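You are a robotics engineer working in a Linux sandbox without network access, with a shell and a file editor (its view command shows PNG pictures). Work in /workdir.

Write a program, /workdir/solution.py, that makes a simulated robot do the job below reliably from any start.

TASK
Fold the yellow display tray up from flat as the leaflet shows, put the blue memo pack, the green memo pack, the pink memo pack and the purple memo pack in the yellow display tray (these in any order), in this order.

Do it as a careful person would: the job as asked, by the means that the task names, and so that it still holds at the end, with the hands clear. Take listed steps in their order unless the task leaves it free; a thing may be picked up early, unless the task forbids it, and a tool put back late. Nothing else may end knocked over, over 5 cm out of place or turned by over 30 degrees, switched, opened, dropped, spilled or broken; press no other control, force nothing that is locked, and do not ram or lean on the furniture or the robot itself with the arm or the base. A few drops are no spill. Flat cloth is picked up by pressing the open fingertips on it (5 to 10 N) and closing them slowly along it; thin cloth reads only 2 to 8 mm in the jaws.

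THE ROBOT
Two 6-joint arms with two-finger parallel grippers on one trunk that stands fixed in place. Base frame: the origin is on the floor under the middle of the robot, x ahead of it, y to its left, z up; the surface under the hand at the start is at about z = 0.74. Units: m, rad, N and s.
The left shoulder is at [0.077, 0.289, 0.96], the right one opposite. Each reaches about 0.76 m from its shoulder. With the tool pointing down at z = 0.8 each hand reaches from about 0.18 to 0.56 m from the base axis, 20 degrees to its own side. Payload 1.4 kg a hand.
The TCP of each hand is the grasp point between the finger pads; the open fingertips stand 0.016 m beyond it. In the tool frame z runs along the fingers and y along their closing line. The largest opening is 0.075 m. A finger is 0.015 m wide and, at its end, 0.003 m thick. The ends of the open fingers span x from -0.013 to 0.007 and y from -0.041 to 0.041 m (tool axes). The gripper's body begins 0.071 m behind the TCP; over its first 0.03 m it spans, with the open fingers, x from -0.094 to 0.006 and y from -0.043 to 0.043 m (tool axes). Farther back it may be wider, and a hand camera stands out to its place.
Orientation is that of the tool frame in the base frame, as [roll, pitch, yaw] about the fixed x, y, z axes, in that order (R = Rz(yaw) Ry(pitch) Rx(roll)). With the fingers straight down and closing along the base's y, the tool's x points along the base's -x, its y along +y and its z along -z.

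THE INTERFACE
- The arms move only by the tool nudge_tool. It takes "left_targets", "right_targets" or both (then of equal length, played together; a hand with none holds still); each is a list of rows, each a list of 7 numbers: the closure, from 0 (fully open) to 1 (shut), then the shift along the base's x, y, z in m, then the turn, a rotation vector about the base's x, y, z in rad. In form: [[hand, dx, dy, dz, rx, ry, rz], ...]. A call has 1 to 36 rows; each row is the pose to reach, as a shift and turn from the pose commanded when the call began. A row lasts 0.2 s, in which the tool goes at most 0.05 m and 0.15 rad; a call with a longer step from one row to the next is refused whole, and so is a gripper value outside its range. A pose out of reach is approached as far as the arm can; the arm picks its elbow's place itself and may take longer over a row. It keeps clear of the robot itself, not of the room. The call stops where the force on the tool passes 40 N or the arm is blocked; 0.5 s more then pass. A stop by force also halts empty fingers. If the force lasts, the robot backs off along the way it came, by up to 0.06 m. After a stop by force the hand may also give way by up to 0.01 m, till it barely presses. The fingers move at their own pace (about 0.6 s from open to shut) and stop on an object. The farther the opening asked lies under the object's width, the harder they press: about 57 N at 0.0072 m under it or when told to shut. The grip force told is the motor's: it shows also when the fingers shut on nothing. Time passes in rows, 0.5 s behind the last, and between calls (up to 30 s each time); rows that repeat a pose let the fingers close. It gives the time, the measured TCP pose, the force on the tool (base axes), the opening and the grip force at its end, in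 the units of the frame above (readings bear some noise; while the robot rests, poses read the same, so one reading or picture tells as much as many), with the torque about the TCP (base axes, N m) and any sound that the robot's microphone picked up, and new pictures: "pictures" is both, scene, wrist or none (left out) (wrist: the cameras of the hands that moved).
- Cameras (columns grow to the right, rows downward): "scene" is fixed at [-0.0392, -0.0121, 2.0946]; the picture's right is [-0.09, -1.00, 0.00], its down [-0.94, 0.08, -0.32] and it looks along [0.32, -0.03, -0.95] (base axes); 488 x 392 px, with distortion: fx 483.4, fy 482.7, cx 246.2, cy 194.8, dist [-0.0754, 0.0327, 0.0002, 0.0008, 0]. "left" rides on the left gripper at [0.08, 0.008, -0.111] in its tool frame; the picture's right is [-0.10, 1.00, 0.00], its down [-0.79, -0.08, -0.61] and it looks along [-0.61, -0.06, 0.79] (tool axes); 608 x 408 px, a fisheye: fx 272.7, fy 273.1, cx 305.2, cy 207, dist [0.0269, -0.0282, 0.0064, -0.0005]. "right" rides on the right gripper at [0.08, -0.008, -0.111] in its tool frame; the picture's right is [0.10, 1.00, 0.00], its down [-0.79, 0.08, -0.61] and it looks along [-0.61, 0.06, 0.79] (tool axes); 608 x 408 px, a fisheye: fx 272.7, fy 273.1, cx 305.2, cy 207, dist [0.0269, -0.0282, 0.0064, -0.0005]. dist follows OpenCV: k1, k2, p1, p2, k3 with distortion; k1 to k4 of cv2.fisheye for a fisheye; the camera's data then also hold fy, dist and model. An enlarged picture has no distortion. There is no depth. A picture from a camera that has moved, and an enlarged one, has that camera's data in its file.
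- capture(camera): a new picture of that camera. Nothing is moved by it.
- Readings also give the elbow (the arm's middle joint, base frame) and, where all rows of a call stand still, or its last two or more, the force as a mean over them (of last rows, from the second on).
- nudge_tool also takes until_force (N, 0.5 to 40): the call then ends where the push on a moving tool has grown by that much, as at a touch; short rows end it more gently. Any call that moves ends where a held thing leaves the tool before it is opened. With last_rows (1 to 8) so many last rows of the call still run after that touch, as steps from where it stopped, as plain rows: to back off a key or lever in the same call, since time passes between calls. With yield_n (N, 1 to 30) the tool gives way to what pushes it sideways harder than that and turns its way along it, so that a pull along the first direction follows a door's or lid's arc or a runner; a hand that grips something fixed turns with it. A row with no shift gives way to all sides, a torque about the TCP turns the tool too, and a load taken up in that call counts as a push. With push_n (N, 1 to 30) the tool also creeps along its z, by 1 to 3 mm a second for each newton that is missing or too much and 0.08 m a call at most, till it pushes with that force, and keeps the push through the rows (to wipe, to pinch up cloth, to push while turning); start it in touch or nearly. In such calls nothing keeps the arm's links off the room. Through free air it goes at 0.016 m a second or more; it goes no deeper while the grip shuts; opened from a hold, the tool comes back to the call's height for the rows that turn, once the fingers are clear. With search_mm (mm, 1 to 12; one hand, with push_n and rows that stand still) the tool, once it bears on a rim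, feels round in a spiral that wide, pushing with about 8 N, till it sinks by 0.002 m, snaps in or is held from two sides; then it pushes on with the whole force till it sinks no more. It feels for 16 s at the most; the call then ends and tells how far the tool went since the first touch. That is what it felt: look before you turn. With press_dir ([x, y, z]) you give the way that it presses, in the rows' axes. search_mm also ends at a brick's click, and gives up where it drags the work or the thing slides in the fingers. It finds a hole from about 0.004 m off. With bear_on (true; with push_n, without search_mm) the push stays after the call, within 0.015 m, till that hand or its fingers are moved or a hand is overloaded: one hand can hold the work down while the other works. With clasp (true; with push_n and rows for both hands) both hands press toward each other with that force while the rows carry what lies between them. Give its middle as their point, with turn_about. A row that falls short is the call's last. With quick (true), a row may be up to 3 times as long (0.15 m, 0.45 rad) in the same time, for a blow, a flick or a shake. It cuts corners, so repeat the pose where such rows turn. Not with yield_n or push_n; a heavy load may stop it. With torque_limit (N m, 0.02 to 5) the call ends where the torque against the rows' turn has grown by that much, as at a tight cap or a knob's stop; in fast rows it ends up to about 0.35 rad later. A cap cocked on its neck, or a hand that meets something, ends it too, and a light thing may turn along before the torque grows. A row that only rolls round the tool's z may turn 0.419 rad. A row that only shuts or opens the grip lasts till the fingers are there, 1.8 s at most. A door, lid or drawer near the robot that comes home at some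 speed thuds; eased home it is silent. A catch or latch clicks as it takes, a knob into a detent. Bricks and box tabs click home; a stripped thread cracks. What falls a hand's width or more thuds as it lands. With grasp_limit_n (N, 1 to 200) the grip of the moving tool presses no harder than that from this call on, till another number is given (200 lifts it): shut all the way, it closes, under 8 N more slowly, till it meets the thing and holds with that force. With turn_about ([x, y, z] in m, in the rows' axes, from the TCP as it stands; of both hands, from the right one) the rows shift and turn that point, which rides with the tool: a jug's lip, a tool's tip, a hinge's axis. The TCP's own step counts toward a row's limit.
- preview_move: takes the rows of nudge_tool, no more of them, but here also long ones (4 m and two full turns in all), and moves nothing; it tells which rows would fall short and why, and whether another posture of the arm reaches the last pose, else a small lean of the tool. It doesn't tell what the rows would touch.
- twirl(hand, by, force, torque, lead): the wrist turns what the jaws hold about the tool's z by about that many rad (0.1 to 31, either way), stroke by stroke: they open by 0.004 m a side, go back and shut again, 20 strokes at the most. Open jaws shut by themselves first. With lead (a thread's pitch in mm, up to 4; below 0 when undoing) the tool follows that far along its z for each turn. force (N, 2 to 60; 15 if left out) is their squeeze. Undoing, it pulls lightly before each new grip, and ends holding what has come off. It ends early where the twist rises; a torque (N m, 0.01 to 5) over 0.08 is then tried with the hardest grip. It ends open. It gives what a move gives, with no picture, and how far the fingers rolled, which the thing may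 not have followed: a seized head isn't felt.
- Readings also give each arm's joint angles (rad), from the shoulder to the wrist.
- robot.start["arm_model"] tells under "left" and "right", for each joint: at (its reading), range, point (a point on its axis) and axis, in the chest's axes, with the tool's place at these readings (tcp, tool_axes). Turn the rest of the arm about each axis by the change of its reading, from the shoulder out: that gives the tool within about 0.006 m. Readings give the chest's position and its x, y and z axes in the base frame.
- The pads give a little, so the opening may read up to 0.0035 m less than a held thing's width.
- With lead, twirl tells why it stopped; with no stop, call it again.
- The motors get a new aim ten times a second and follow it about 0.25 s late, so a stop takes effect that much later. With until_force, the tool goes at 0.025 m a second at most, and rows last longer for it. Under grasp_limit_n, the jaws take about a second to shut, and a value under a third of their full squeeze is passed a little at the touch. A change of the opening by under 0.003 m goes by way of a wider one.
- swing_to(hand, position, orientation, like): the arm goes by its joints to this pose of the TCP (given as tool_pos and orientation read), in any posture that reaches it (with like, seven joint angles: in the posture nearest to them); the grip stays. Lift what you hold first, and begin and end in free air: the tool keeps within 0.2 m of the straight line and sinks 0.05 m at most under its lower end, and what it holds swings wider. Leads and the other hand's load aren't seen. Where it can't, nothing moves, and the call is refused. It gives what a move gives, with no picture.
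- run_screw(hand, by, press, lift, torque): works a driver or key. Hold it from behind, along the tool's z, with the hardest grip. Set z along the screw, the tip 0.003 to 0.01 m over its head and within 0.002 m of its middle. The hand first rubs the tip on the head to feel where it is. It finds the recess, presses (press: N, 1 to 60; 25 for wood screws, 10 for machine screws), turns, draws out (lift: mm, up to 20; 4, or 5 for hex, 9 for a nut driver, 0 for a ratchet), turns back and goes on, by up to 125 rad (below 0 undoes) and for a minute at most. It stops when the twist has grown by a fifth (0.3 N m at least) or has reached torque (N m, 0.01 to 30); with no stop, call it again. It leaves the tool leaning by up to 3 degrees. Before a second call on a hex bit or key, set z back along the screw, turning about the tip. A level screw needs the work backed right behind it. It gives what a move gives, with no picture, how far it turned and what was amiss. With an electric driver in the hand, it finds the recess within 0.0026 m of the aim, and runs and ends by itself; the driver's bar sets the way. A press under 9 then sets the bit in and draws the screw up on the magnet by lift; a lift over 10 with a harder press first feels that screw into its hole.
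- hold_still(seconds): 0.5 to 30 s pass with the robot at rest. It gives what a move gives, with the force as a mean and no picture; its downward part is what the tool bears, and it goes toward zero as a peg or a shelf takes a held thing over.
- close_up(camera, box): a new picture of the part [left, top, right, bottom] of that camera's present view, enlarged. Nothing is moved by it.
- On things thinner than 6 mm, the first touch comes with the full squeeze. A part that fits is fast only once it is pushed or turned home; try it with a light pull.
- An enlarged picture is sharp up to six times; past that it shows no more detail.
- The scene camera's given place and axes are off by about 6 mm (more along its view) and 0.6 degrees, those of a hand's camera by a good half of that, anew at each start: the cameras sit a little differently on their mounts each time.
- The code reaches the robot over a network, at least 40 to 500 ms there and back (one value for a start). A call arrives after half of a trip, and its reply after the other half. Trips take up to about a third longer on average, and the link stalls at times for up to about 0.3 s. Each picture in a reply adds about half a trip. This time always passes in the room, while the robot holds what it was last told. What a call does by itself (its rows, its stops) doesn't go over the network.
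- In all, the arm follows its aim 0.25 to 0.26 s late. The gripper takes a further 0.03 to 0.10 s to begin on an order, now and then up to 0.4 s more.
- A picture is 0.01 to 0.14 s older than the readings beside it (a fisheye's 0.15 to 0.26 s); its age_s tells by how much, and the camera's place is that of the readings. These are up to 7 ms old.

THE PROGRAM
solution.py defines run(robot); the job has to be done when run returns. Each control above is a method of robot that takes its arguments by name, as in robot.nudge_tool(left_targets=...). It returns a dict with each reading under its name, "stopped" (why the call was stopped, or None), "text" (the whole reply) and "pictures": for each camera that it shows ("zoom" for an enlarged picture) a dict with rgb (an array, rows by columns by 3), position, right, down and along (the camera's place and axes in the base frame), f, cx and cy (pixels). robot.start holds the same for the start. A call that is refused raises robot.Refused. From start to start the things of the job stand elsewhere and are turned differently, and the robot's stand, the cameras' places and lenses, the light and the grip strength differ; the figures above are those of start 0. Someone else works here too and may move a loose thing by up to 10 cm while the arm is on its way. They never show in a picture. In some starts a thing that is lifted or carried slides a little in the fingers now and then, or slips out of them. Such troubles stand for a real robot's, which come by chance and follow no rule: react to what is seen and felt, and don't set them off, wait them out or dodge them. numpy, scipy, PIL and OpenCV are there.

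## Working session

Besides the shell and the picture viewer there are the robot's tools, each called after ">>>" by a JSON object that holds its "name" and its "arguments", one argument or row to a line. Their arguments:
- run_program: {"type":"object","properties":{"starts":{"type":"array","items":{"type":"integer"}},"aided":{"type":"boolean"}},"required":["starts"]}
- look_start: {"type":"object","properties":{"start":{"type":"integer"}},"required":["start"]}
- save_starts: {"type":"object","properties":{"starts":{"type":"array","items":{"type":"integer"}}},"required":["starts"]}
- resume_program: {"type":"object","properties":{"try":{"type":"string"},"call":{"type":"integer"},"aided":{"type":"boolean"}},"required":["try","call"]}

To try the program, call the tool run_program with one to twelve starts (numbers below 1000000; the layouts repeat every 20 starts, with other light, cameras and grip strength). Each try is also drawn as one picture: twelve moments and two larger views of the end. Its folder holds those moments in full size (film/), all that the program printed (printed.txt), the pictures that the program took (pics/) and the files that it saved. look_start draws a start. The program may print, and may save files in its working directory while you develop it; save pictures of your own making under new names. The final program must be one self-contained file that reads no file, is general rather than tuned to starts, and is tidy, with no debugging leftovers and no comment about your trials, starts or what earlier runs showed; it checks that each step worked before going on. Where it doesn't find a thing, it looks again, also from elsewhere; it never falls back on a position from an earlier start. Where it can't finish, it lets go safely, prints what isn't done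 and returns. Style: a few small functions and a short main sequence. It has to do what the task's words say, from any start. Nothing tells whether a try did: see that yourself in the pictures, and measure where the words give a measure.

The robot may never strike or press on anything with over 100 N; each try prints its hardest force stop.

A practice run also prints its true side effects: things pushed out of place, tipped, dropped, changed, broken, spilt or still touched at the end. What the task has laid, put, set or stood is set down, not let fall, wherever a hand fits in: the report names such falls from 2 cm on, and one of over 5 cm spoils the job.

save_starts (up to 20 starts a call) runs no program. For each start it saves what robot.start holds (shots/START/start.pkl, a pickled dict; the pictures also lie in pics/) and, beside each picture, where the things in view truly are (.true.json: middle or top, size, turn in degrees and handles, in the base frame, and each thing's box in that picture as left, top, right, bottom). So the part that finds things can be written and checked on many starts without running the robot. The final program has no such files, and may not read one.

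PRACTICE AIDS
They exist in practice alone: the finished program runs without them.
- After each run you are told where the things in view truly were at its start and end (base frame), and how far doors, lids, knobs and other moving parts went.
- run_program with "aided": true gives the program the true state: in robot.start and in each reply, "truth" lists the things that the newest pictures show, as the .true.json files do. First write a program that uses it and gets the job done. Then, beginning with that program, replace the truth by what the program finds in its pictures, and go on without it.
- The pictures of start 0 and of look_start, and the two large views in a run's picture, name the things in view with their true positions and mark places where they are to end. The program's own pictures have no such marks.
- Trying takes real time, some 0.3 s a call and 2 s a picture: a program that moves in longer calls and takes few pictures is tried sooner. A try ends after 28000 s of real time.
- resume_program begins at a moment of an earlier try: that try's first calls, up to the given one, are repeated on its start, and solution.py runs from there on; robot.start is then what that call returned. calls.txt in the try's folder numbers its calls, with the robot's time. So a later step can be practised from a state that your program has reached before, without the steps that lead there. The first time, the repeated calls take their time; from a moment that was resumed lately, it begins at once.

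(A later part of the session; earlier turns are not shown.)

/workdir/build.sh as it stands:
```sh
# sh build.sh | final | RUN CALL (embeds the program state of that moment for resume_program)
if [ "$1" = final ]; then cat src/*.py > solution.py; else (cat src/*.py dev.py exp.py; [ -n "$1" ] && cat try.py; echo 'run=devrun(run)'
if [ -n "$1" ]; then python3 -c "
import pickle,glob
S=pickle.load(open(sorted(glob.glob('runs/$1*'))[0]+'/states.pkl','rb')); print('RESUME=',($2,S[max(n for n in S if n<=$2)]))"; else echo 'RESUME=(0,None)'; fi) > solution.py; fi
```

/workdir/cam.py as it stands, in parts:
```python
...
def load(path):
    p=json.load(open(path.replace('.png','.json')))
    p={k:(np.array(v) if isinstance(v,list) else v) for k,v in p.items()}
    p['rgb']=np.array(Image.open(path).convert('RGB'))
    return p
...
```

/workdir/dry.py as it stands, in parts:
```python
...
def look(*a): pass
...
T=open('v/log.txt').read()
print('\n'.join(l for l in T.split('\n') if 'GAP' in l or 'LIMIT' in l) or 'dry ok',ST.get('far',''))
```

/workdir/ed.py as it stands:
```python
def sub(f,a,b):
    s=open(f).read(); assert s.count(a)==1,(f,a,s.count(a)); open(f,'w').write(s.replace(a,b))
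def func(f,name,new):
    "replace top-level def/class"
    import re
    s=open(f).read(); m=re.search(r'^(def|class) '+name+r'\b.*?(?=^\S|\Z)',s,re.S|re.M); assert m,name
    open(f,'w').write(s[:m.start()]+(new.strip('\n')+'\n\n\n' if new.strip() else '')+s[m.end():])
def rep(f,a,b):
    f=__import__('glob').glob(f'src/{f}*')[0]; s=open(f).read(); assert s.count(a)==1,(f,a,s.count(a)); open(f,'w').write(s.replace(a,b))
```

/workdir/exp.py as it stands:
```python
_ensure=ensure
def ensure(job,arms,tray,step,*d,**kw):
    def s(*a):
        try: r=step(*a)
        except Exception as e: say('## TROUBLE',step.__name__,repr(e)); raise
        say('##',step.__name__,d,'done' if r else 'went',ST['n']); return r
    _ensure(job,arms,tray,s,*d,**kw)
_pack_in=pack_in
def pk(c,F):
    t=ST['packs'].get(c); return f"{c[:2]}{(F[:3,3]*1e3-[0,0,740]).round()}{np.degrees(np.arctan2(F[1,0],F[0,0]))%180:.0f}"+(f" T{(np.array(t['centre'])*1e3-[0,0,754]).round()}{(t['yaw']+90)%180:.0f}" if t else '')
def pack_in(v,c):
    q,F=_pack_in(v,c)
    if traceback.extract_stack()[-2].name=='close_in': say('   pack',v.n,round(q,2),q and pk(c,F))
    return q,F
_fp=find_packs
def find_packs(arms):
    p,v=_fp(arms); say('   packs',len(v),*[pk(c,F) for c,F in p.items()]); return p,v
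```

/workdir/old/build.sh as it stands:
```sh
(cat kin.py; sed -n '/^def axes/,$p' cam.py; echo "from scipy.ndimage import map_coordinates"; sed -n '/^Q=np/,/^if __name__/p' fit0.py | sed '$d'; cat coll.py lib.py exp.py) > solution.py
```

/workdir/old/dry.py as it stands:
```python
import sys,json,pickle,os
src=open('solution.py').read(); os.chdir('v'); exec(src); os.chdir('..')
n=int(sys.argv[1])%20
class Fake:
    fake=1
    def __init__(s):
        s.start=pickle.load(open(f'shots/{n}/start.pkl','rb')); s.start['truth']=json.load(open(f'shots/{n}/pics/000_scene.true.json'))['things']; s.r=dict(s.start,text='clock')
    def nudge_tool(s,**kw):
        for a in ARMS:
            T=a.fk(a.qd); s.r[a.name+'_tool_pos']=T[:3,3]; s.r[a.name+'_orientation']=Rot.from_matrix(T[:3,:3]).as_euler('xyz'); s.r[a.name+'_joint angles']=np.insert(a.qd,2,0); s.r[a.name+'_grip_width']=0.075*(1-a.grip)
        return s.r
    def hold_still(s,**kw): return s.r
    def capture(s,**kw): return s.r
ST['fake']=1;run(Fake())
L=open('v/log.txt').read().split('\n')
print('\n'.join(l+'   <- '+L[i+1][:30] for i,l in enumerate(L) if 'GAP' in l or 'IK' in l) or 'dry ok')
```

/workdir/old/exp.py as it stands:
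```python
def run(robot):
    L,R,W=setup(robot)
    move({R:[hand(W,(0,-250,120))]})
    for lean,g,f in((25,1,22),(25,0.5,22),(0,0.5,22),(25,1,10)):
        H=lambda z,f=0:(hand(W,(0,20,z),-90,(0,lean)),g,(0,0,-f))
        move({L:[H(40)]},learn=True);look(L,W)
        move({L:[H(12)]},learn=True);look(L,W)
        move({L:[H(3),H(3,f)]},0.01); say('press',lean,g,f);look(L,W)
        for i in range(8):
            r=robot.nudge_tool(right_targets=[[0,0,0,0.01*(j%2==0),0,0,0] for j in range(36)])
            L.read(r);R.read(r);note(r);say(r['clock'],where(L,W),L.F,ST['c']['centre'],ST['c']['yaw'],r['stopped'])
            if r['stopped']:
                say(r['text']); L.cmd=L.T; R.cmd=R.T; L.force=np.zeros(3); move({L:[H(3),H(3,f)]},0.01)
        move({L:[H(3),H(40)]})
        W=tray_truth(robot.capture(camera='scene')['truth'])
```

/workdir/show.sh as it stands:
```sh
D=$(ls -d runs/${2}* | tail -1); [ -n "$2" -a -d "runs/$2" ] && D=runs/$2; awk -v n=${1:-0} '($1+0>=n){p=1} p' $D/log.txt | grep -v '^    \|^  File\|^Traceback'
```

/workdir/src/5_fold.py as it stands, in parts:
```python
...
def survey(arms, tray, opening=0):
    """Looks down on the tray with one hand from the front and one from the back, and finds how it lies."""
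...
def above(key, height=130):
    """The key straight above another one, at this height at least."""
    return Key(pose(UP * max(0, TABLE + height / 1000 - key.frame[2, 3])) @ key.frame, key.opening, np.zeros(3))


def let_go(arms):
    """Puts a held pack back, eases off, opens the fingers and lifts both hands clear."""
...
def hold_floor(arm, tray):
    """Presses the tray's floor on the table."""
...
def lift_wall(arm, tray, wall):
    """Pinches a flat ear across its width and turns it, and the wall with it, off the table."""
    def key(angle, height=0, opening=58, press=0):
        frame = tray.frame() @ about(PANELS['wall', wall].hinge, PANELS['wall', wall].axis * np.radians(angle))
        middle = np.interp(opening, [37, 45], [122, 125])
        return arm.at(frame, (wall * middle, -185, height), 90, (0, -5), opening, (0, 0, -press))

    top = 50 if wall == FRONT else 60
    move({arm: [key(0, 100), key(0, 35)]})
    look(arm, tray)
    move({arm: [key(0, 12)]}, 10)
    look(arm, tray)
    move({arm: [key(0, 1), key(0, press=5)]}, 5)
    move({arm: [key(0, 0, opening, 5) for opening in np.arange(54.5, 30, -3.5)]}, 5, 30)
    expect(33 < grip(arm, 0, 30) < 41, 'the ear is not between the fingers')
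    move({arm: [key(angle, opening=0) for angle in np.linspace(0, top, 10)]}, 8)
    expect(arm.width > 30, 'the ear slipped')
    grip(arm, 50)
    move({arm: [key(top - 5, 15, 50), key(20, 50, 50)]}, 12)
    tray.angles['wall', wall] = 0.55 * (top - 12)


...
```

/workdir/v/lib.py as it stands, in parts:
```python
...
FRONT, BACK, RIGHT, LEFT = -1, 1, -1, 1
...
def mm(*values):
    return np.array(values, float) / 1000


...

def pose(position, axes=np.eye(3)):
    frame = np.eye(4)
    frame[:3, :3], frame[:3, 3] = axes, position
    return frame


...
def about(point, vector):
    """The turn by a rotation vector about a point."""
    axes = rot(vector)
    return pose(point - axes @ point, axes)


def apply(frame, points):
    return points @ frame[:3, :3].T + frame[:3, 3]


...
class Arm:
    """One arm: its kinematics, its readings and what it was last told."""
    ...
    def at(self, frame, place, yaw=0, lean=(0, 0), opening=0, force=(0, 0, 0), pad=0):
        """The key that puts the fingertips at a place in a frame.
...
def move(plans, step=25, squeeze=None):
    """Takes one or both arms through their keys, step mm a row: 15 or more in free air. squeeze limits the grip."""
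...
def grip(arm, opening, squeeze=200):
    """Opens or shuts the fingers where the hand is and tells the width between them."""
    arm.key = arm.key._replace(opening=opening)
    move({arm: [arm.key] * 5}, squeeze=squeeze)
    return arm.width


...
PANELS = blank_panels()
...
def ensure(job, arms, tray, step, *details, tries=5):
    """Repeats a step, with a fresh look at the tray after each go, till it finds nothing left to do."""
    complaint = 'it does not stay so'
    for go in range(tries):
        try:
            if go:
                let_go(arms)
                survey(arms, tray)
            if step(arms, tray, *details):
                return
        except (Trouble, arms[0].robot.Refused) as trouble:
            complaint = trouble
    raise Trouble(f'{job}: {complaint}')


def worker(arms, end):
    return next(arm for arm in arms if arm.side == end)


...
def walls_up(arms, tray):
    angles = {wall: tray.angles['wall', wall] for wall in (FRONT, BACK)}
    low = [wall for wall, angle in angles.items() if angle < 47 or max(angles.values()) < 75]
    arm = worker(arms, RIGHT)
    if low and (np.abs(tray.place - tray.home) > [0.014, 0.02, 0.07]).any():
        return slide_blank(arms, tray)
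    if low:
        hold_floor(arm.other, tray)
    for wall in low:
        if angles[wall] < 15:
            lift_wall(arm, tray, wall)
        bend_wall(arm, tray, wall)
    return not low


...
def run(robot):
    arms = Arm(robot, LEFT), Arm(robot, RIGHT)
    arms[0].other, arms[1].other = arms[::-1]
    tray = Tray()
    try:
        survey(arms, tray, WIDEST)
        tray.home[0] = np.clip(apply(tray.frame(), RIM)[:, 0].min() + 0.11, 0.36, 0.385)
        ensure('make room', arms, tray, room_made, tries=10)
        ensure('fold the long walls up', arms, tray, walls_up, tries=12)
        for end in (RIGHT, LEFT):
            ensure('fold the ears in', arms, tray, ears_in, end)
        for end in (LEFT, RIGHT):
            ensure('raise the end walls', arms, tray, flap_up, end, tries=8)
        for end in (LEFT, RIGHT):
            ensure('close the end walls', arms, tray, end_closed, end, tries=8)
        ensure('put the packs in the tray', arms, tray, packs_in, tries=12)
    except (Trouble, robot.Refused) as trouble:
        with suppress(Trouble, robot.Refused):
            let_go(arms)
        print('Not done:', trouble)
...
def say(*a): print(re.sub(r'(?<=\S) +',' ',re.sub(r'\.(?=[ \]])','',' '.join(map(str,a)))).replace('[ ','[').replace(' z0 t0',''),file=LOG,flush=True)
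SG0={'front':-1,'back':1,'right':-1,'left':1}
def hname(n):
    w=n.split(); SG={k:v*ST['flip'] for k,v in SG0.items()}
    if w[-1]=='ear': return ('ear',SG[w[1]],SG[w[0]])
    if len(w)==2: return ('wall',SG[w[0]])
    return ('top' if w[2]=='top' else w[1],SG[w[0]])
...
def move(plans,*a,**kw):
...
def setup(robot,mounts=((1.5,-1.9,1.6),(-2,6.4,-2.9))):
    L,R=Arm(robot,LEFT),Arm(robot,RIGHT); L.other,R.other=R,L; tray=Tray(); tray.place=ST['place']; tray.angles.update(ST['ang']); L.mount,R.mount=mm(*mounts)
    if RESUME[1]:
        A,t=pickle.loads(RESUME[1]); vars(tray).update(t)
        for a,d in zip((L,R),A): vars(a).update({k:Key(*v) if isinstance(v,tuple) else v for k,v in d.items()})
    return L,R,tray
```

```bash
cd /workdir && for x in .40 .415; do echo $x; python3 dry.py $x 1; done; python3 - <<'E'
import cv2,json,glob,numpy as np
ims=[]
for n in (17,9,5,13,7,3,1,8):
    f=glob.glob(f'/workdir/shots/{n}/pics/*scene.png')[0]; im=cv2.imread(f); c=json.load(open(f[:-4]+'.json'))
    R=np.array([c['right'],c['down'],c['along']]); 
    def px(P): return cv2.projectPoints((np.array(P,float)-c['position'])@R.T,np.zeros(3),np.zeros(3),np.array([[c['f'],0,c['cx']],[0,c['fy'],c['cy']],[0,0,1]]),np.array(c['dist'],float))[0].reshape(-1,2)
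    X,Y=np.meshgrid(np.arange(.85,.1,-.003),np.arange(.6,-.6,-.003),indexing='ij')
    p=px(np.c_[X.ravel(),Y.ravel(),np.full(X.size,.74)]).reshape(*X.shape,2).astype(np.float32)
    o=cv2.remap(im,p[...,0],p[...,1],cv2.INTER_LINEAR)
    for x in (.55,.6): r=int((.85-x)/.003); cv2.line(o,(0,r),(400,r),(0,0,255),1)
    cv2.putText(o,str(n),(5,20),0,.7,(255,255,255),2); ims.append(o)
cv2.imwrite('/workdir/v/a.png',np.vstack([np.hstack(ims[:4]),np.hstack(ims[4:])]))
E
```

```text
.40
  LIMIT lift_wall:617 (0.07, 'right', 4, 19)
  LIMIT lift_wall:619 (0.07, 'right', 4, 0)
  LIMIT hold_wall:671 (-1, 'right', 3, 5) {'hold_wall'}
.415
  LIMIT lift_wall:617 (0.01, 'right', 4, 19)
  LIMIT lift_wall:619 (0.01, 'right', 4, 0)
  LIMIT lift_wall:620 (0.07, 'right', 4, 0)
  LIMIT hold_wall:671 (-1, 'right', 3, 5)
  LIMIT hold_wall:673 (-1, 'right', 4, 0)
  LIMIT survey:541 (-1, 'right', 2, 3)
  LIMIT hold_wall:671 (-1, 'left', 3, 8)
  LIMIT raise_flap:707 (-1, 'right', 2, 0)
  LIMIT raise_flap:709 (-1, 'right', 2, 0)
  LIMIT raise_flap:710 (-1, 'right', 2, 0)
  LIMIT raise_flap:711 (-1, 'right', 2, 0)
  LIMIT raise_flap:712 (-1, 'right', 2, 0)
  LIMIT let_go:561 (0.0, 'right', 2, 0)
  LIMIT let_go:562 (-1, 'right', 2, 0)
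  LIMIT survey:541 (-1, 'left', 2, 2)
  GAP hold_wall:671 (3, (31, 30), 0)
  LIMIT hold_wall:671 (-1, 'right', 2, 0)
  LIMIT hold_wall:673 (-1, 'right', 2, 0)
  LIMIT hold_wall:674 (-1, 'right', 2, 0)
  LIMIT hold_wall:675 (-1, 'right', 2, 0)
  GAP end_closed:1041 (-30, (28, 19), 11)
  LIMIT end_closed:1041 (-1, 'left', 2, 0)
  GAP roll_flap:738 (-18, (28, 19), 0)
  LIMIT roll_flap:738 (-1, 'left', 2, 0)
  GAP roll_flap:739 (-30, (28, 19), 14)
  LIMIT roll_flap:739 (-1, 'left', 2, 0)
  GAP roll_flap:740 (-30, (28, 19), 0)
  LIMIT roll_flap:740 (-1, 'left', 2, 0)
  GAP lock_flap:750 (-30, (28, 19), 0)
  LIMIT lock_flap:750 (-1, 'left', 2, 0)
  GAP lock_flap:754 (-30, (28, 19), 0)
  LIMIT lock_flap:754 (-1, 'left', 2, 0)
  GAP lock_flap:755 (-29, (28, 19), 0)
  LIMIT lock_flap:755 (-1, 'left', 2, 0)
  GAP lock_flap:757 (-29, (28, 19), 0)
  LIMIT lock_flap:757 (-1, 'left', 2, 0)
  GAP lock_flap:757 (-29, (28, 19), 1)
  LIMIT lock_flap:757 (-1, 'left', 2, 0)
  GAP lock_flap:757 (-29, (28, 19), 0)
  LIMIT lock_flap:757 (-1, 'left', 2, 0)
  GAP lock_flap:757 (-30, (28, 19), 1)
  LIMIT lock_flap:757 (-1, 'left', 2, 0)
  GAP let_go:561 (-30, (28, 19), 0)
  LIMIT let_go:561 (0.0, 'left', 2, 0)
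  GAP let_go:562 (-30, (28, 19), 0)
  LIMIT let_go:562 (-1, 'left', 2, 0)
  GAP survey:541 (-30, (28, 19), 0)
  LIMIT survey:541 (-1, 'left', 2, 0)
  GAP hold_wall:671 (1, (28, 21), 7)
  LIMIT hold_wall:671 (-1, 'left', 2, 0)
  GAP hold_wall:673 (8, (28, 19), 0)
  LIMIT hold_wall:673 (-1, 'left', 2, 0)
  GAP hold_wall:674 (8, (28, 19), 0)
  LIMIT hold_wall:674 (-1, 'left', 2, 0)
  LIMIT hold_wall:675 (-1, 'left', 2, 0)
  GAP end_closed:1041 (-30, (19, 28), 17)
  LIMIT end_closed:1041 (-1, 'right', 2, 0)
  GAP roll_flap:738 (-18, (19, 28), 0)
  LIMIT roll_flap:738 (-1, 'right', 2, 0)
  GAP roll_flap:739 (-30, (19, 28), 14)
  LIMIT roll_flap:739 (-1, 'left', 2, 0)
  GAP roll_flap:740 (-30, (19, 28), 0)
  LIMIT roll_flap:740 (-1, 'left', 2, 0)
  GAP lock_flap:750 (-30, (19, 28), 0)
  LIMIT lock_flap:750 (-1, 'left', 2, 0)
  GAP lock_flap:754 (-30, (19, 28), 0)
  LIMIT lock_flap:754 (-1, 'left', 2, 0)
  GAP lock_flap:755 (-29, (19, 28), 0)
  LIMIT lock_flap:755 (-1, 'left', 2, 0)
  GAP lock_flap:757 (-29, (19, 28), 0)
  LIMIT lock_flap:757 (-1, 'right', 2, 0)
  GAP lock_flap:757 (-29, (19, 28), 1)
  LIMIT lock_flap:757 (-1, 'right', 2, 0)
  GAP lock_flap:757 (-29, (19, 28), 0)
  LIMIT lock_flap:757 (-1, 'right', 2, 0)
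  GAP lock_flap:757 (-30, (19, 28), 1)
  LIMIT lock_flap:757 (-1, 'right', 2, 0)
  GAP let_go:561 (-30, (19, 28), 0)
  LIMIT let_go:561 (0.0, 'left', 2, 0)
  GAP let_go:562 (-30, (19, 28), 0)
  LIMIT let_go:562 (-1, 'left', 2, 0)
  GAP survey:541 (-30, (19, 28), 0)
  LIMIT survey:541 (-1, 'left', 2, 0) {'lock_flap', 'survey', 'end_closed', 'raise_flap', 'grip', 'hold_wall', 'let_go', 'work', 'roll_flap'}
```

View /workdir/v/a.png

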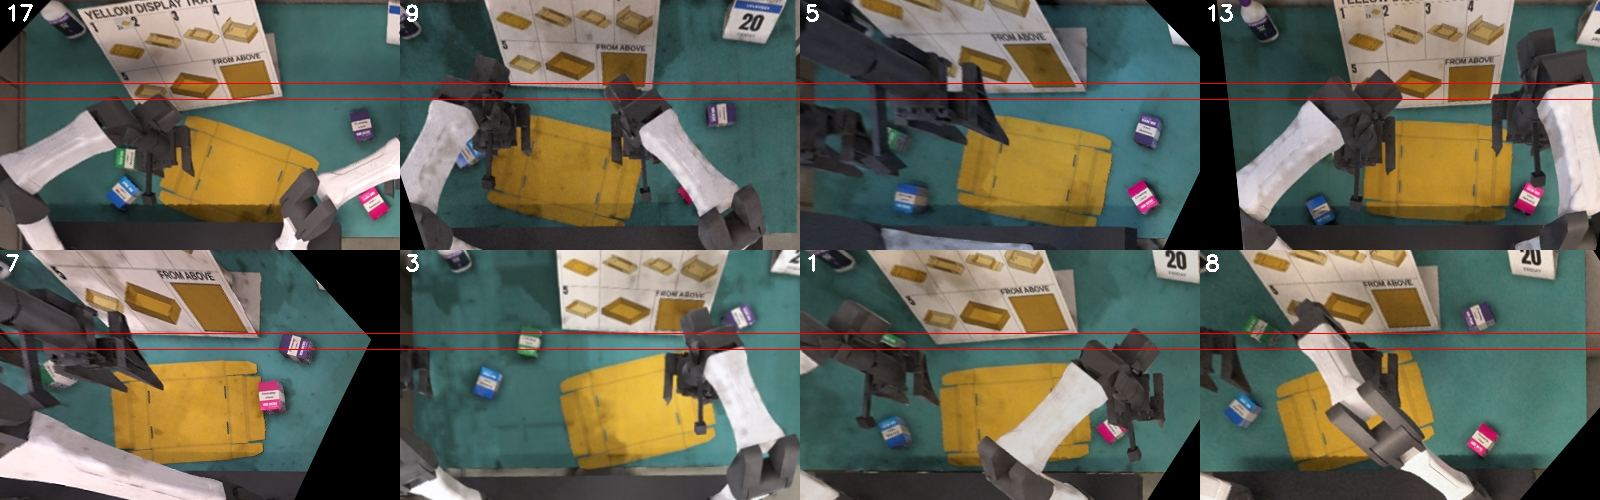

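```bash
cd /workdir && cat > try.py <<'E'
def pinch(arm, tray, wall, m0, m1, P):
    def key(angle, height=0, opening=58, press=0):
        frame = tray.frame() @ about(PANELS['wall', wall].hinge, PANELS['wall', wall].axis * np.radians(angle))
        middle = np.interp(opening, [37, 45], [m1, m0])
        return arm.at(frame, (wall * middle, -185, height), 90, (0, -5), opening, (0, 0, -press))
    def st():
        F=np.linalg.inv(tray.frame())@arm.frame(); p=[apply(F,mm(2,s*arm.width/2,16))*1e3 for s in(1,-1)]; p.sort(key=lambda q:abs(q[0]))
        return f"in{abs(p[0][0]):.0f},{p[0][2]:.1f} out{p[1][2]:.1f} F{ST['r'][arm.name+'_contact_force'][0]*wall:.0f},{ST['r'][arm.name+'_contact_force'][2]:.0f} |"
    move({arm: [above(arm.key,100),key(0, 100), key(0, 35)]})
    look(arm, tray)
    move({arm: [key(0, 12)]}, 10)
    look(arm, tray)
    move({arm: [key(0, 1), key(0, press=P)]}, 5); a=st()
    move({arm: [key(0, 0, opening, P) for opening in np.arange(54.5, 30, -3.5)]}, 5, 30); b=st()
    w=grip(arm, 0, 30); say('RES',arm.name[0],wall,m0,m1,P,a,b,st(),round(w,1))
    grip(arm, 42)
    move({arm: [key(0, 20, 42)]}, 12)
def run(robot):
    L,R,tray=setup(robot)
    for arm in (R,L):
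        let_go([L,R]); survey([L,R],tray); hold_floor(arm.other,tray)
        for v in ((125,122,5),(125,125,5),(125,125,8),(123,123,8),(125,122,9))*2:
            try: pinch(arm,tray,BACK,*v)
            except Trouble as t: say('RES',t)
E
sh build.sh 057_start4 96
```

```text
(no output)
```

>>> {"name": "resume_program", "arguments": {
  "try": "057_start4",
  "call": 96,
  "aided": true
}}

```text
start 4: the program ran to its end; ended at 533 s after 205 calls; force stops 6, the hardest at 40 N; side effects: display is still touched; picture: runs/058_start4/film.png
truly, at the start (base frame, m): yellow display tray middle [0.376, -0.073, 0.741], turned -107.0 degrees; blue memo pack middle [0.28, 0.207, 0.754], turned -105.0 degrees; yellow display tray inside top [0.379, -0.074, 0.743], turned -107.0 degrees; green memo pack middle [0.465, 0.228, 0.754], turned -39.0 degrees; pink memo pack middle [0.328, -0.466, 0.754], turned -138.0 degrees; purple memo pack middle [0.49, -0.456, 0.754], turned 49.0 degrees; yellow display tray front wall middle [0.258, -0.036, 0.741], turned to 0.0 degrees (shut 90.0, open 0.0); yellow display tray left front ear middle [0.307, 0.116, 0.741], turned to 0.0 degrees (shut 90.0, open 0.0); yellow display tray right inner wall middle [0.317, -0.261, 0.741], turned to 0.0 degrees (shut 90.0, open 0.0); yellow display tray right wall top middle [0.325, -0.235, 0.741], turned to 0.0 degrees (shut 90.0, open 0.0); yellow display tray right outer wall middle [0.334, -0.209, 0.741], turned to 0.0 degrees (shut 90.0, open 0.0); yellow display tray left outer wall middle [0.418, 0.063, 0.741], turned to 0.0 degrees (shut 90.0, open 0.0); yellow display tray right back ear middle [0.445, -0.262, 0.741], turned to 0.0 degrees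 (shut 90.0, open 0.0); yellow display tray left wall top middle [0.426, 0.089, 0.741], turned to 0.0 degrees (shut 90.0, open 0.0); yellow display tray right front ear middle [0.212, -0.189, 0.741], turned to 0.0 degrees (shut 90.0, open 0.0); yellow display tray left inner wall middle [0.434, 0.115, 0.741], turned to 0.0 degrees (shut 90.0, open 0.0)
truly, at the end (base frame, m): yellow display tray middle [0.381, -0.007, 0.741], turned -89.0 degrees; blue memo pack middle [0.338, 0.363, 0.754], turned -102.0 degrees; yellow display tray inside top [0.385, -0.007, 0.743], turned -89.0 degrees; green memo pack middle [0.475, 0.345, 0.754], turned -39.0 degrees; pink memo pack middle [0.328, -0.466, 0.754], turned -138.0 degrees; purple memo pack middle [0.49, -0.456, 0.754], turned 49.0 degrees; yellow display tray left back ear middle [0.501, 0.154, 0.742], turned to 0.5 degrees (shut 90.0, open 0.0); yellow display tray right outer wall middle [0.383, -0.15, 0.742], turned to 0.6 degrees (shut 90.0, open 0.0); yellow display tray right wall top middle [0.383, -0.177, 0.742], turned to -0.2 degrees (shut 90.0, open 0.0); yellow display tray front wall middle [0.278, -0.008, 0.765], turned to 79.4 degrees (shut 90.0, open 0.0); yellow display tray left inner wall middle [0.379, 0.19, 0.742], turned to 0.3 degrees (shut 90.0, open 0.0); yellow display tray left wall top middle [0.38, 0.163, 0.742], turned to -0.2 degrees (shut 90.0, open 0.0); yellow display tray back wall middle [0.504, -0.006, 0.742], turned to 0.8 degrees (shut 90.0, open 0.0); yellow display tray left outer wall middle [0.38, 0.135, 0.742], turned to 0.0 degrees (shut 90.0, open 0.0); yellow display tray right inner wall middle [0.383, -0.204, 0.742], turned to 0.1 degrees (shut 90.0, open 0.0);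 yellow display tray right front ear middle [0.275, -0.168, 0.763], turned to -5.6 degrees (shut 90.0, open 0.0)
truly, parts that move: yellow display tray front wall turns from 90 (shut) to 0 (open) degrees: 0 at the start, 0 to 134.4 on the way, 79.4 at the end; yellow display tray left front ear turns from 90 (shut) to 0 (open) degrees: 0 at the start, -5.6 to 0.2 on the way, -5.6 at the end; yellow display tray right inner wall turns from 90 (shut) to 0 (open) degrees: 0 at the start, 0 to 0.3 on the way, 0.1 at the end; yellow display tray right wall top turns from 90 (shut) to 0 (open) degrees: 0 at the start, -0.6 to 0 on the way, -0.2 at the end; yellow display tray right outer wall turns from 90 (shut) to 0 (open) degrees: 0 at the start, 0 to 0.6 on the way, 0.6 at the end; yellow display tray left outer wall turns from 90 (shut) to 0 (open) degrees: 0 at the start, 0 to 1 on the way, 0 at the end; yellow display tray right back ear turns from 90 (shut) to 0 (open) degrees: 0 at the start, 0 to 9.1 on the way, -0 at the end; yellow display tray left wall top turns from 90 (shut) to 0 (open) degrees: 0 at the start, -0.5 to 0 on the way, -0.2 at the end
```

```bash
cd /workdir && sh show.sh | grep "RES\|!!" | cut -c1-120
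```

```text
  !! 113 nudge_tool ['stopped in row 6 (right hand): the force on the tool passed its limit at 40 N (the readings are fr
RES r 1 125 122 5 in96,2.4 out2.4 F0,12 | in104,2.2 out2.7 F2,4 | in104,-0.1 out-0.0 F-6,6 | 37.0
  !! 123 nudge_tool ['stopped in row 6 (left hand): the force on the tool passed its limit at 40 N (the readings are fro
RES r 1 125 125 5 in94,2.2 out1.8 F1,11 | in103,-0.3 out-0.7 F-4,10 | in104,2.3 out2.1 F4,6 | 37.2
RES r 1 125 125 8 in97,0.7 out0.8 F1,14 | in103,-2.0 out-2.4 F-2,12 | in104,1.3 out0.9 F-2,5 | 37.2
RES r 1 123 123 8 in95,0.4 out0.5 F1,13 | in101,-1.8 out-2.4 F-1,11 | in102,0.5 out0.5 F4,7 | 37.2
RES r 1 125 122 9 in99,-1.4 out-1.0 F0,14 | in104,1.2 out1.1 F4,8 | in105,1.1 out1.0 F4,8 | 37.0
RES r 1 125 122 5 in97,1.7 out2.0 F-4,9 | in105,2.3 out2.3 F6,4 | in104,-0.5 out-0.5 F0,9 | 37.0
RES r 1 125 125 5 in97,1.8 out1.9 F3,10 | in103,-0.6 out-1.0 F-2,10 | in105,1.9 out1.6 F4,4 | 37.0
RES r 1 125 125 8 in98,0.3 out0.5 F1,12 | in103,0.4 out0.1 F3,6 | in103,-1.3 out-1.9 F-8,10 | 37.0
RES r 1 123 123 8 in96,0.8 out1.2 F1,10 | in102,-1.4 out-1.8 F-2,10 | in104,0.9 out0.8 F3,5 | 37.0
RES r 1 125 122 9 in99,-1.5 out-0.8 F1,12 | in104,0.9 out1.0 F5,7 | in103,-0.9 out-1.1 F-5,9 | 37.0
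RES l 1 125 122 5 in88,5.9 out6.2 F-2,15 | in98,7.8 out8.0 F3,9 | in114,6.5 out6.5 F-4,11 | 0.0
  !! 223 nudge_tool ['stopped in row 7 (right hand): the force on the tool passed its limit at 40 N (the readings are fr
RES l 1 125 125 5 in93,6.6 out7.1 F-3,15 | in104,6.6 out6.5 F-4,13 | in122,7.3 out7.3 F-6,11 | 0.0
RES l 1 125 125 8 in95,6.3 out5.3 F3,18 | in106,5.4 out5.1 F2,10 | in105,3.9 out3.4 F-4,15 | 37.0
RES l 1 123 123 8 in95,5.0 out4.9 F0,16 | in104,2.5 out2.1 F-0,16 | in105,4.1 out3.8 F2,8 | 37.0
RES l 1 125 122 9 in93,5.3 out4.8 F0,17 | in105,4.5 out4.5 F4,11 | in104,2.5 out2.3 F-0,17 | 37.0
RES l 1 125 122 5 in97,6.2 out6.1 F3,14 | in105,5.0 out5.4 F5,6 | in105,3.1 out3.3 F0,14 | 37.0
RES l 1 125 125 5 in95,5.9 out5.5 F-0,12 | in105,3.3 out3.1 F-2,12 | in105,3.0 out2.7 F-1,13 | 37.0
  !! 277 nudge_tool ['stopped in row 6 (right hand): the force on the tool passed its limit at 40 N (the readings are fr
RES l 1 125 125 8 in94,5.2 out5.0 F-0,16 | in105,2.5 out2.3 F-2,15 | in105,3.0 out2.7 F-3,14 | 37.0
  !! 287 nudge_tool ['stopped in row 5 (right hand): the force on the tool passed its limit at 40 N (the readings are fr
RES l 1 123 123 8 in94,5.0 out5.0 F-2,15 | in101,2.3 out2.1 F-1,16 | in102,2.7 out2.5 F-7,12 | 37.0
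  !! 297 nudge_tool ['stopped in row 6 (left hand): the force on the tool passed its limit at 40 N (the readings are fro
RES l 1 125 122 9 in97,5.2 out5.4 F-0,14 | in104,4.3 out4.4 F4,10 | in103,2.4 out2.3 F0,17 | 37.0
```

```bash
cd /workdir && cat > e.py <<'E'
from ed import *
rep('5','''        middle = np.interp(opening, [37, 45], [122, 125])
        return arm.at(frame, (wall * middle, -185, height), 90''','''        return arm.at(frame, (wall * 123.5, -185, height), 90''')
rep('5',"key(0, press=5)]}, 5)","key(0, -2, press=7)]}, 5)")
rep('5',"key(0, 0, opening, 5) for","key(0, -2, opening, 7) for")
rep('7','''            complaint = trouble
''','''            complaint = trouble
            arms.reverse()
''')
rep('7','''    """Repeats a step, with a fresh look at the tray after each go, till it finds nothing left to do."""''','''    """Repeats a step, with a fresh look at the tray after each go, till it finds nothing left to do.

    After a mishap the arms change places in the list, so that the other one has a go where either will do.
    """''')
rep('7',"    arm = worker(arms, RIGHT)\n","    arm = arms[0]\n")
rep('7',"[0.014, 0.02, 0.07]","[0.012, 0.02, 0.06]")
rep('7',"arms = Arm(robot, LEFT), Arm(robot, RIGHT)","arms = [Arm(robot, LEFT), Arm(robot, RIGHT)]")
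sub('dry.py',"'GAP' in l or 'LIMIT' in l)","'GAP' in l or 'LIMIT' in l)[:1500]")
E
PYTHONPATH=. python3 e.py; for x in .35 .36 .385 .395; do echo $x; python3 dry.py $x 1; done
```

```text
.35
  GAP BODY bend_wall:649 (-5, 'left', 8, 8) 
.36
dry ok 
.385
dry ok 
.395
  LIMIT hold_wall:670 (-1, 'right', 2, 7)
  LIMIT hold_wall:672 (-1, 'right', 2, 0)
  LIMIT hold_wall:673 (-1, 'right', 2, 0)
  LIMIT hold_wall:674 (-1, 'right', 2, 0)
  LIMIT raise_flap:708 (-1, 'right', 2, 0)
  LIMIT raise_flap:710 (-1, 'right', 2, 0)
  LIMIT raise_flap:711 (-1, 'right', 2, 0)
  LIMIT let_go:561 (0.0, 'right', 2, 0)
  LIMIT let_go:562 (-1, 'right', 2, 0)
  LIMIT survey:541 (-1, 'right', 2, 0)
  LIMIT raise_flap:706 (-1, 'right', 2, 0)
  LIMIT raise_flap:708 (-1, 'right', 2, 0)
  LIMIT raise_flap:709 (-1, 'right', 2, 0)
  LIMIT raise_flap:710 (-1, 'right', 2, 0)
  LIMIT raise_flap:711 (-1, 'right', 2, 0)
  LIMIT let_go:561 (0.0, 'right', 2, 0)
  LIMIT let_go:562 (-1, 'right', 2, 0)
  LIMIT survey:541 (-1, 'right', 2, 0)
  LIMIT hold_wall:670 (-1, 'right', 2, 0)
  LIMIT hold_wall:672 (-1, 'right', 2, 0)
  LIMIT hold_wall:673 (-1, 'right', 2, 0)
  LIMIT hold_wall:674 (-1, 'right', 2, 0)
  LIMIT roll_flap:738 (-1, 'right', 2, 0)
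  LIMIT roll_flap:739 (-1, 'right', 2, 0)
  LIMIT lock_flap:749 (-1, 'right', 2, 0)
  LIMIT lock_flap:753 (-1, 'right', 2, 0)
  LIMIT lock_flap:754 (-1, 'right', 2, 0)
  LIMIT let_go:561 (0.0, 'right', 2, 0)
  LIMIT let_go:562 (-1, 'right', 2, 0)
  LIMIT survey:541 (-1, 'right', 2, 0)
  LIMIT end_closed:1044 (-1, 'right', 2, 0)
  LIMIT roll_flap:737 (-1, 'right', 2, 0)
  LIMIT roll_flap:738 (-1, 'right', 2, 0)
  LIMIT roll_flap:739 (-1, 'right', 2, 0)
  LIMIT lock_flap:749 (-1, 'right', 2, 0)
  LIMIT lock_flap:753 (-1, 'right', 2, 0)
   {'hold_wall', 'roll_flap', 'lock_flap', 'raise_flap', 'end_closed', 'grip', 'let_go', 'work', 'survey'}
```

```bash
cd /workdir && python3 - <<'E'
import re,glob,numpy as np
for d in sorted(glob.glob('runs/05[2-7]*')):
    last={};T=None;prev=''
    for l in open(d+'/log.txt'):
        if re.match(r'\d+ (slide_pack|lay_pack|pick_pack:93[3-9])',l): last={}
        for c,x,y in re.findall(r'(\w\w)\[[^\]]*\]\d+ T\[(-?\d+) (-?\d+)',l):
            p=np.array([int(x),int(y)])
            if c in last and np.abs(p-last[c]).max()>8: print(d[5:],c,last[c],p,l[:14].strip(),prev)
            last[c]=p
        m=re.match(r'(\d+ \w+).* T\[(-?\d+) (-?\d+)',l)
        if m:
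            p=np.array([int(m[2]),int(m[3])]); prev=m[1]
            if T is not None and np.abs(p-T).max()>20 and 'slide_blank' not in l: print(d[5:],'TRAY',T,p,m[1])
            T=p
E
```

```text
052_start10 TRAY [407 -28] [712   9] 58 close_in
052_start10 TRAY [712   9] [407 -28] 62 slide_pack
052_start10 TRAY [340 -14] [351   8] 205 hold_wall
052_start3 TRAY [ 361 -109] [ 689 -100] 10 close_in
052_start3 TRAY [ 689 -100] [ 361 -109] 17 survey
052_start3 TRAY [ 361 -109] [ 689 -100] 23 find_packs
052_start3 TRAY [ 689 -100] [ 361 -109] 26 close_in
052_start3 TRAY [ 361 -109] [ 689 -100] 31 slide_pack
052_start3 TRAY [ 689 -100] [ 361 -109] 34 survey
052_start3 TRAY [ 361 -109] [ 689 -100] 40 find_packs
052_start3 TRAY [363 -10] [329  -6] 97 crank
052_start3 TRAY [333   1] [361  -1] 136 hold_wall
052_start3 TRAY [354   0] [ 689 -100] 251 close_in
052_start3 TRAY [ 689 -100] [354   0] 253 close_in
052_start3 TRAY [354   0] [ 689 -100] 273 pick_pack
052_start3 TRAY [ 689 -100] [354   0] 274 close_in
052_start3 TRAY [354   0] [ 689 -100] 296 pick_pack
052_start3 TRAY [ 689 -100] [354   0] 297 close_in
052_start3 TRAY [354   0] [ 689 -100] 303 pick_pack
052_start3 TRAY [ 689 -100] [354   0] 304 lay_pack
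053_start2 TRAY [411  -2] [736 119] 42 close_in
053_start2 TRAY [736 119] [411  -2] 47 slide_pack
053_start6 TRAY [ 412 -182] [ 725 -101] 10 close_in
053_start6 TRAY [ 725 -101] [ 412 -182] 14 slide_pack
053_start6 TRAY [ 412 -182] [ 725 -101] 26 close_in
053_start6 TRAY [ 725 -101] [ 412 -182] 31 slide_pack
053_start6 TRAY [ 412 -182] [ 725 -101] 43 find_packs
053_start6 TRAY [ 725 -101] [ 412 -182] 46 find_packs
053_start6 TRAY [ 412 -182] [ 725 -101] 52 close_in
053_start6 TRAY [ 725 -101] [ 412 -182] 56 slide_pack
053_start6 TRAY [ 412 -182] [ 725 -101] 68 find_packs
053_start6 TRAY [ 725 -101] [ 412 -182] 71 find_packs
053_start6 TRAY [ 412 -182] [ 725 -101] 93 find_packs
053_start6 TRAY [ 725 -101] [ 412 -182] 96 find_packs
053_start7 TRAY [352  23] [673  23] 26 close_in
053_start7 TRAY [673  23] [352  23] 28 close_in
053_start7 TRAY [355  12] [673  23] 137 hold_wall
053_start7 TRAY [673  23] [357  12] 139 hold_wall
053_start7 gr [457 378] [482 328] pack 293 2. 292 close_in
053_start7 TRAY [350   7] [673  23] 294 close_in
053_start7 TRAY [673  23] [350   7] 296 pick_pack
053_start7 TRAY [350   7] [673  23] 298 pick_pack
053_start7 TRAY [673  23] [350   7] 299 lay_pack
054_start0 TRAY [356   5] [694  20] 130 hold_wall
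054_start0 TRAY [694  20] [361   6] 132 hold_wall
054_start12 TRAY [ 377 -125] [669   2] 10 close_in
054_start12 TRAY [669   2] [ 377 -125] 14 slide_pack
054_start12 TRAY [367   3] [669   2] 94 hold_wall
054_start12 TRAY [669   2] [370   5] 99 fold_ear
054_start12 TRAY [355 -23] [365   3] 181 hold_wall
054_start12 pi [ 269 -498] [ 343 -467] pack 329 1. 328 close_in
054_start6 TRAY [344   4] [ 725 -101] 237 close_in
054_start6 TRAY [ 725 -101] [344   4] 241 slide_pack
054_start6 TRAY [344   4] [ 725 -101] 316 close_in
054_start6 TRAY [ 725 -101] [344   4] 320 slide_pack
056_start11 TRAY [387  13] [ 700 -141] 7 find_packs
056_start11 TRAY [367  -3] [ 700 -141] 89 fold_ear
056_start11 TRAY [ 700 -141] [367  -3] 92 fold_ear
056_start4 TRAY [376 -73] [661  44] 10 close_in
056_start4 TRAY [661  44] [376 -73] 14 slide_pack
056_start4 TRAY [383  -3] [661  44] 139 bend_wall
056_start4 TRAY [661  44] [383  -3] 141 bend_wall
056_start4 TRAY [378   0] [661  44] 159 hold_wall
056_start4 TRAY [661  44] [373   4] 167 fold_ear
056_start4 TRAY [373   4] [661  44] 169 fold_ear
056_start4 TRAY [661  44] [371   4] 176 survey
056_start4 TRAY [378   5] [661  44] 237 hold_wall
056_start4 TRAY [661  44] [378   6] 242 raise_flap
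056_start4 TRAY [369  10] [661  44] 255 hold_wall
056_start4 TRAY [661  44] [372  11] 258 raise_flap
056_start4 TRAY [361  12] [661  44] 272 hold_wall
056_start4 TRAY [661  44] [371   9] 274 raise_flap
056_start4 TRAY [356   9] [661  44] 321 hold_wall
056_start4 TRAY [661  44] [368   7] 322 raise_flap
056_start4 TRAY [357  14] [661  44] 337 hold_wall
056_start4 TRAY [661  44] [370  10] 338 raise_flap
056_start4 TRAY [354  15] [661  44] 353 hold_wall
056_start4 TRAY [661  44] [368  11] 354 raise_flap
056_start5 gr [432 320] [447 411] pack 13 2.7 12 close_in
056_start5 TRAY [372  -3] [669 -43] 113 bend_wall
056_start5 TRAY [669 -43] [372  -3] 115 bend_wall
056_start5 TRAY [365  -5] [669 -43] 132 hold_wall
056_start5 TRAY [669 -43] [365  -5] 134 hold_wall
056_start5 TRAY [351  -2] [669 -43] 152 hold_wall
056_start5 TRAY [669 -43] [347  -2] 154 hold_wall
056_start5 TRAY [350   3] [669 -43] 168 let_go
056_start5 TRAY [669 -43] [349   3] 169 survey
056_start8 TRAY [361  -4] [695  69] 94 hold_wall
056_start8 TRAY [695  69] [362  -5] 96 hold_wall
056_start8 TRAY [351   2] [695  69] 261 close_in
056_start8 TRAY [695  69] [351   2] 265 slide_pack
056_start8 TRAY [351   2] [695  69] 323 close_in
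056_start8 TRAY [695  69] [351   2] 325 slide_pack
056_start9 TRAY [355  18] [674  56] 111 hold_wall
056_start9 TRAY [674  56] [358  -1] 116 fold_ear
056_start9 TRAY [358  -1] [674  56] 121 fold_ear
056_start9 TRAY [674  56] [359  -1] 124 fold_ear
056_start9 TRAY [357   4] [674  56] 302 close_in
056_start9 TRAY [674  56] [357   4] 306 slide_pack
057_start13 TRAY [629 -56] [340 -95] 4 find_packs
057_start13 TRAY [340 -95] [629 -56] 17 survey
057_start13 TRAY [629 -56] [340 -95] 20 find_packs
057_start13 TRAY [340 -95] [629 -56] 33 survey
057_start13 TRAY [629 -56] [340 -95] 36 find_packs
057_start13 TRAY [352  -9] [629 -56] 126 bend_wall
057_start13 TRAY [629 -56] [352  -9] 128 bend_wall
057_start13 TRAY [352  -8] [629 -56] 145 hold_wall
057_start13 TRAY [629 -56] [346   1] 149 hold_wall
057_start13 TRAY [346   2] [629 -56] 155 fold_ear
057_start13 TRAY [629 -56] [346   2] 158 fold_ear
057_start13 TRAY [336   2] [629 -56] 165 hold_wall
057_start13 TRAY [629 -56] [346   2] 173 fold_ear
057_start13 TRAY [346   2] [629 -56] 175 fold_ear
057_start13 TRAY [629 -56] [347   2] 178 fold_ear
057_start13 TRAY [347   2] [629 -56] 180 let_go
057_start13 TRAY [629 -56] [331   2] 182 survey
057_start13 TRAY [331   2] [629 -56] 185 hold_wall
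057_start13 TRAY [629 -56] [332   3] 187 hold_wall
057_start13 TRAY [332   3] [629 -56] 189 hold_wall
057_start13 TRAY [629 -56] [345  -6] 194 raise_flap
057_start13 TRAY [345  -6] [629 -56] 195 raise_flap
057_start13 TRAY [629 -56] [333  -6] 198 survey
057_start13 TRAY [333  -6] [629 -56] 201 hold_wall
057_start13 TRAY [629 -56] [332  -5] 203 hold_wall
057_start13 TRAY [337   1] [629 -56] 217 hold_wall
057_start13 TRAY [629 -56] [343   3] 222 end_closed
057_start13 TRAY [349   4] [629 -56] 349 pick_pack
057_start13 TRAY [629 -56] [349   4] 350 close_in
057_start13 TRAY [349   4] [629 -56] 388 pick_pack
057_start13 TRAY [629 -56] [349   4] 389 close_in
057_start14 TRAY [346  -5] [675 -38] 114 hold_wall
057_start14 TRAY [675 -38] [346  -4] 116 hold_wall
057_start15 TRAY [367 120] [657 118] 7 find_packs
057_start15 TRAY [657 118] [367 120] 10 close_in
057_start15 TRAY [367 120] [657 118] 23 find_packs
057_start15 TRAY [657 118] [367 120] 26 close_in
057_start15 TRAY [367 120] [657 118] 31 slide_pack
057_start15 TRAY [657 118] [367 120] 34 survey
057_start15 TRAY [367 120] [657 118] 40 find_packs
057_start15 TRAY [354  21] [657 118] 113 hold_wall
057_start15 TRAY [657 118] [357  15] 118 fold_ear
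057_start15 TRAY [353  13] [657 118] 129 let_go
057_start15 TRAY [657 118] [350  14] 130 survey
057_start15 TRAY [342   3] [657 118] 169 hold_wall
057_start15 TRAY [657 118] [345   3] 171 hold_wall
057_start15 TRAY [344   3] [657 118] 173 hold_wall
057_start15 TRAY [657 118] [359   3] 174 raise_flap
057_start15 TRAY [358  11] [657 118] 230 find_packs
057_start15 TRAY [657 118] [358  11] 234 close_in
057_start15 TRAY [358  11] [657 118] 253 find_packs
057_start15 TRAY [657 118] [358  11] 264 lay_pack
057_start15 TRAY [358  11] [657 118] 276 find_packs
057_start15 TRAY [657 118] [358  11] 279 pick_pack
057_start15 TRAY [358  11] [657 118] 299 find_packs
057_start15 TRAY [657 118] [358  11] 302 pick_pack
057_start15 TRAY [358  11] [657 118] 322 find_packs
057_start17 TRAY [624 -29] [ 307 -121] 4 find_packs
057_start17 TRAY [ 307 -121] [624 -29] 17 survey
057_start17 TRAY [624 -29] [ 307 -121] 20 find_packs
057_start17 TRAY [ 307 -121] [624 -29] 33 survey
057_start17 TRAY [624 -29] [ 307 -121] 36 find_packs
057_start17 TRAY [359 -12] [625 -29] 91 bend_wall
057_start17 TRAY [625 -29] [359 -12] 93 bend_wall
057_start17 TRAY [356 -13] [625 -29] 104 bend_wall
057_start17 TRAY [625 -29] [356 -12] 107 survey
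057_start17 TRAY [356 -12] [625 -29] 110 hold_wall
057_start17 TRAY [625 -29] [353  -2] 115 fold_ear
057_start17 TRAY [353  -2] [625 -29] 120 fold_ear
057_start17 TRAY [625 -29] [353  -1] 123 fold_ear
057_start17 TRAY [337  -2] [625 -29] 126 let_go
057_start17 TRAY [625 -29] [334  -2] 127 survey
057_start17 TRAY [334  -2] [625 -29] 130 hold_wall
057_start17 TRAY [625 -29] [342  -1] 138 fold_ear
057_start17 TRAY [342  -1] [625 -29] 140 fold_ear
057_start17 TRAY [625 -29] [342  -1] 143 fold_ear
057_start17 TRAY [343  -1] [625 -29] 145 let_go
057_start17 TRAY [625 -29] [332  -1] 147 survey
057_start17 TRAY [332  -1] [625 -29] 150 hold_wall
057_start17 TRAY [625 -29] [330  -2] 152 hold_wall
057_start17 TRAY [330  -2] [625 -29] 154 hold_wall
057_start17 TRAY [625 -29] [351   1] 155 raise_flap
057_start17 TRAY [351   1] [625 -29] 157 raise_flap
057_start17 TRAY [625 -29] [351   0] 159 raise_flap
057_start17 TRAY [351   0] [625 -29] 160 raise_flap
057_start17 TRAY [625 -29] [339   1] 163 survey
057_start17 TRAY [339   1] [625 -29] 166 hold_wall
057_start17 TRAY [625 -29] [345   6] 171 raise_flap
057_start17 TRAY [333  11] [625 -29] 182 hold_wall
057_start17 TRAY [625 -29] [348   5] 187 raise_flap
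057_start17 TRAY [337   5] [625 -29] 194 let_go
057_start17 TRAY [625 -29] [334   5] 195 survey
057_start17 TRAY [334   5] [625 -29] 198 hold_wall
057_start17 TRAY [625 -29] [338   3] 200 hold_wall
057_start17 pi [ 236 -524] [ 323 -492] pack 318 1. 317 close_in
057_start2 TRAY [337   0] [358   5] 170 hold_wall
057_start2 TRAY [361  13] [736 119] 299 close_in
057_start2 TRAY [736 119] [361  13] 304 slide_pack
057_start4 TRAY [376 -73] [661  44] 10 close_in
057_start4 TRAY [661  44] [376 -73] 14 slide_pack
057_start4 TRAY [386  -8] [661  44] 168 bend_wall
057_start4 TRAY [661  44] [386  -8] 170 bend_wall
057_start4 TRAY [382  -3] [661  44] 187 hold_wall
057_start4 TRAY [661  44] [372   5] 195 fold_ear
057_start4 TRAY [372   5] [661  44] 197 fold_ear
057_start4 TRAY [661  44] [372   5] 200 fold_ear
057_start4 TRAY [372   5] [661  44] 201 fold_ear
057_start4 TRAY [661  44] [356   6] 204 survey
057_start4 TRAY [356   6] [661  44] 207 hold_wall
057_start4 TRAY [661  44] [363   9] 209 hold_wall
057_start4 TRAY [358   2] [661  44] 243 hold_wall
057_start4 TRAY [661  44] [370   8] 248 raise_flap
057_start4 TRAY [376   7] [661  44] 281 hold_wall
057_start4 TRAY [661  44] [372  11] 286 end_closed
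```

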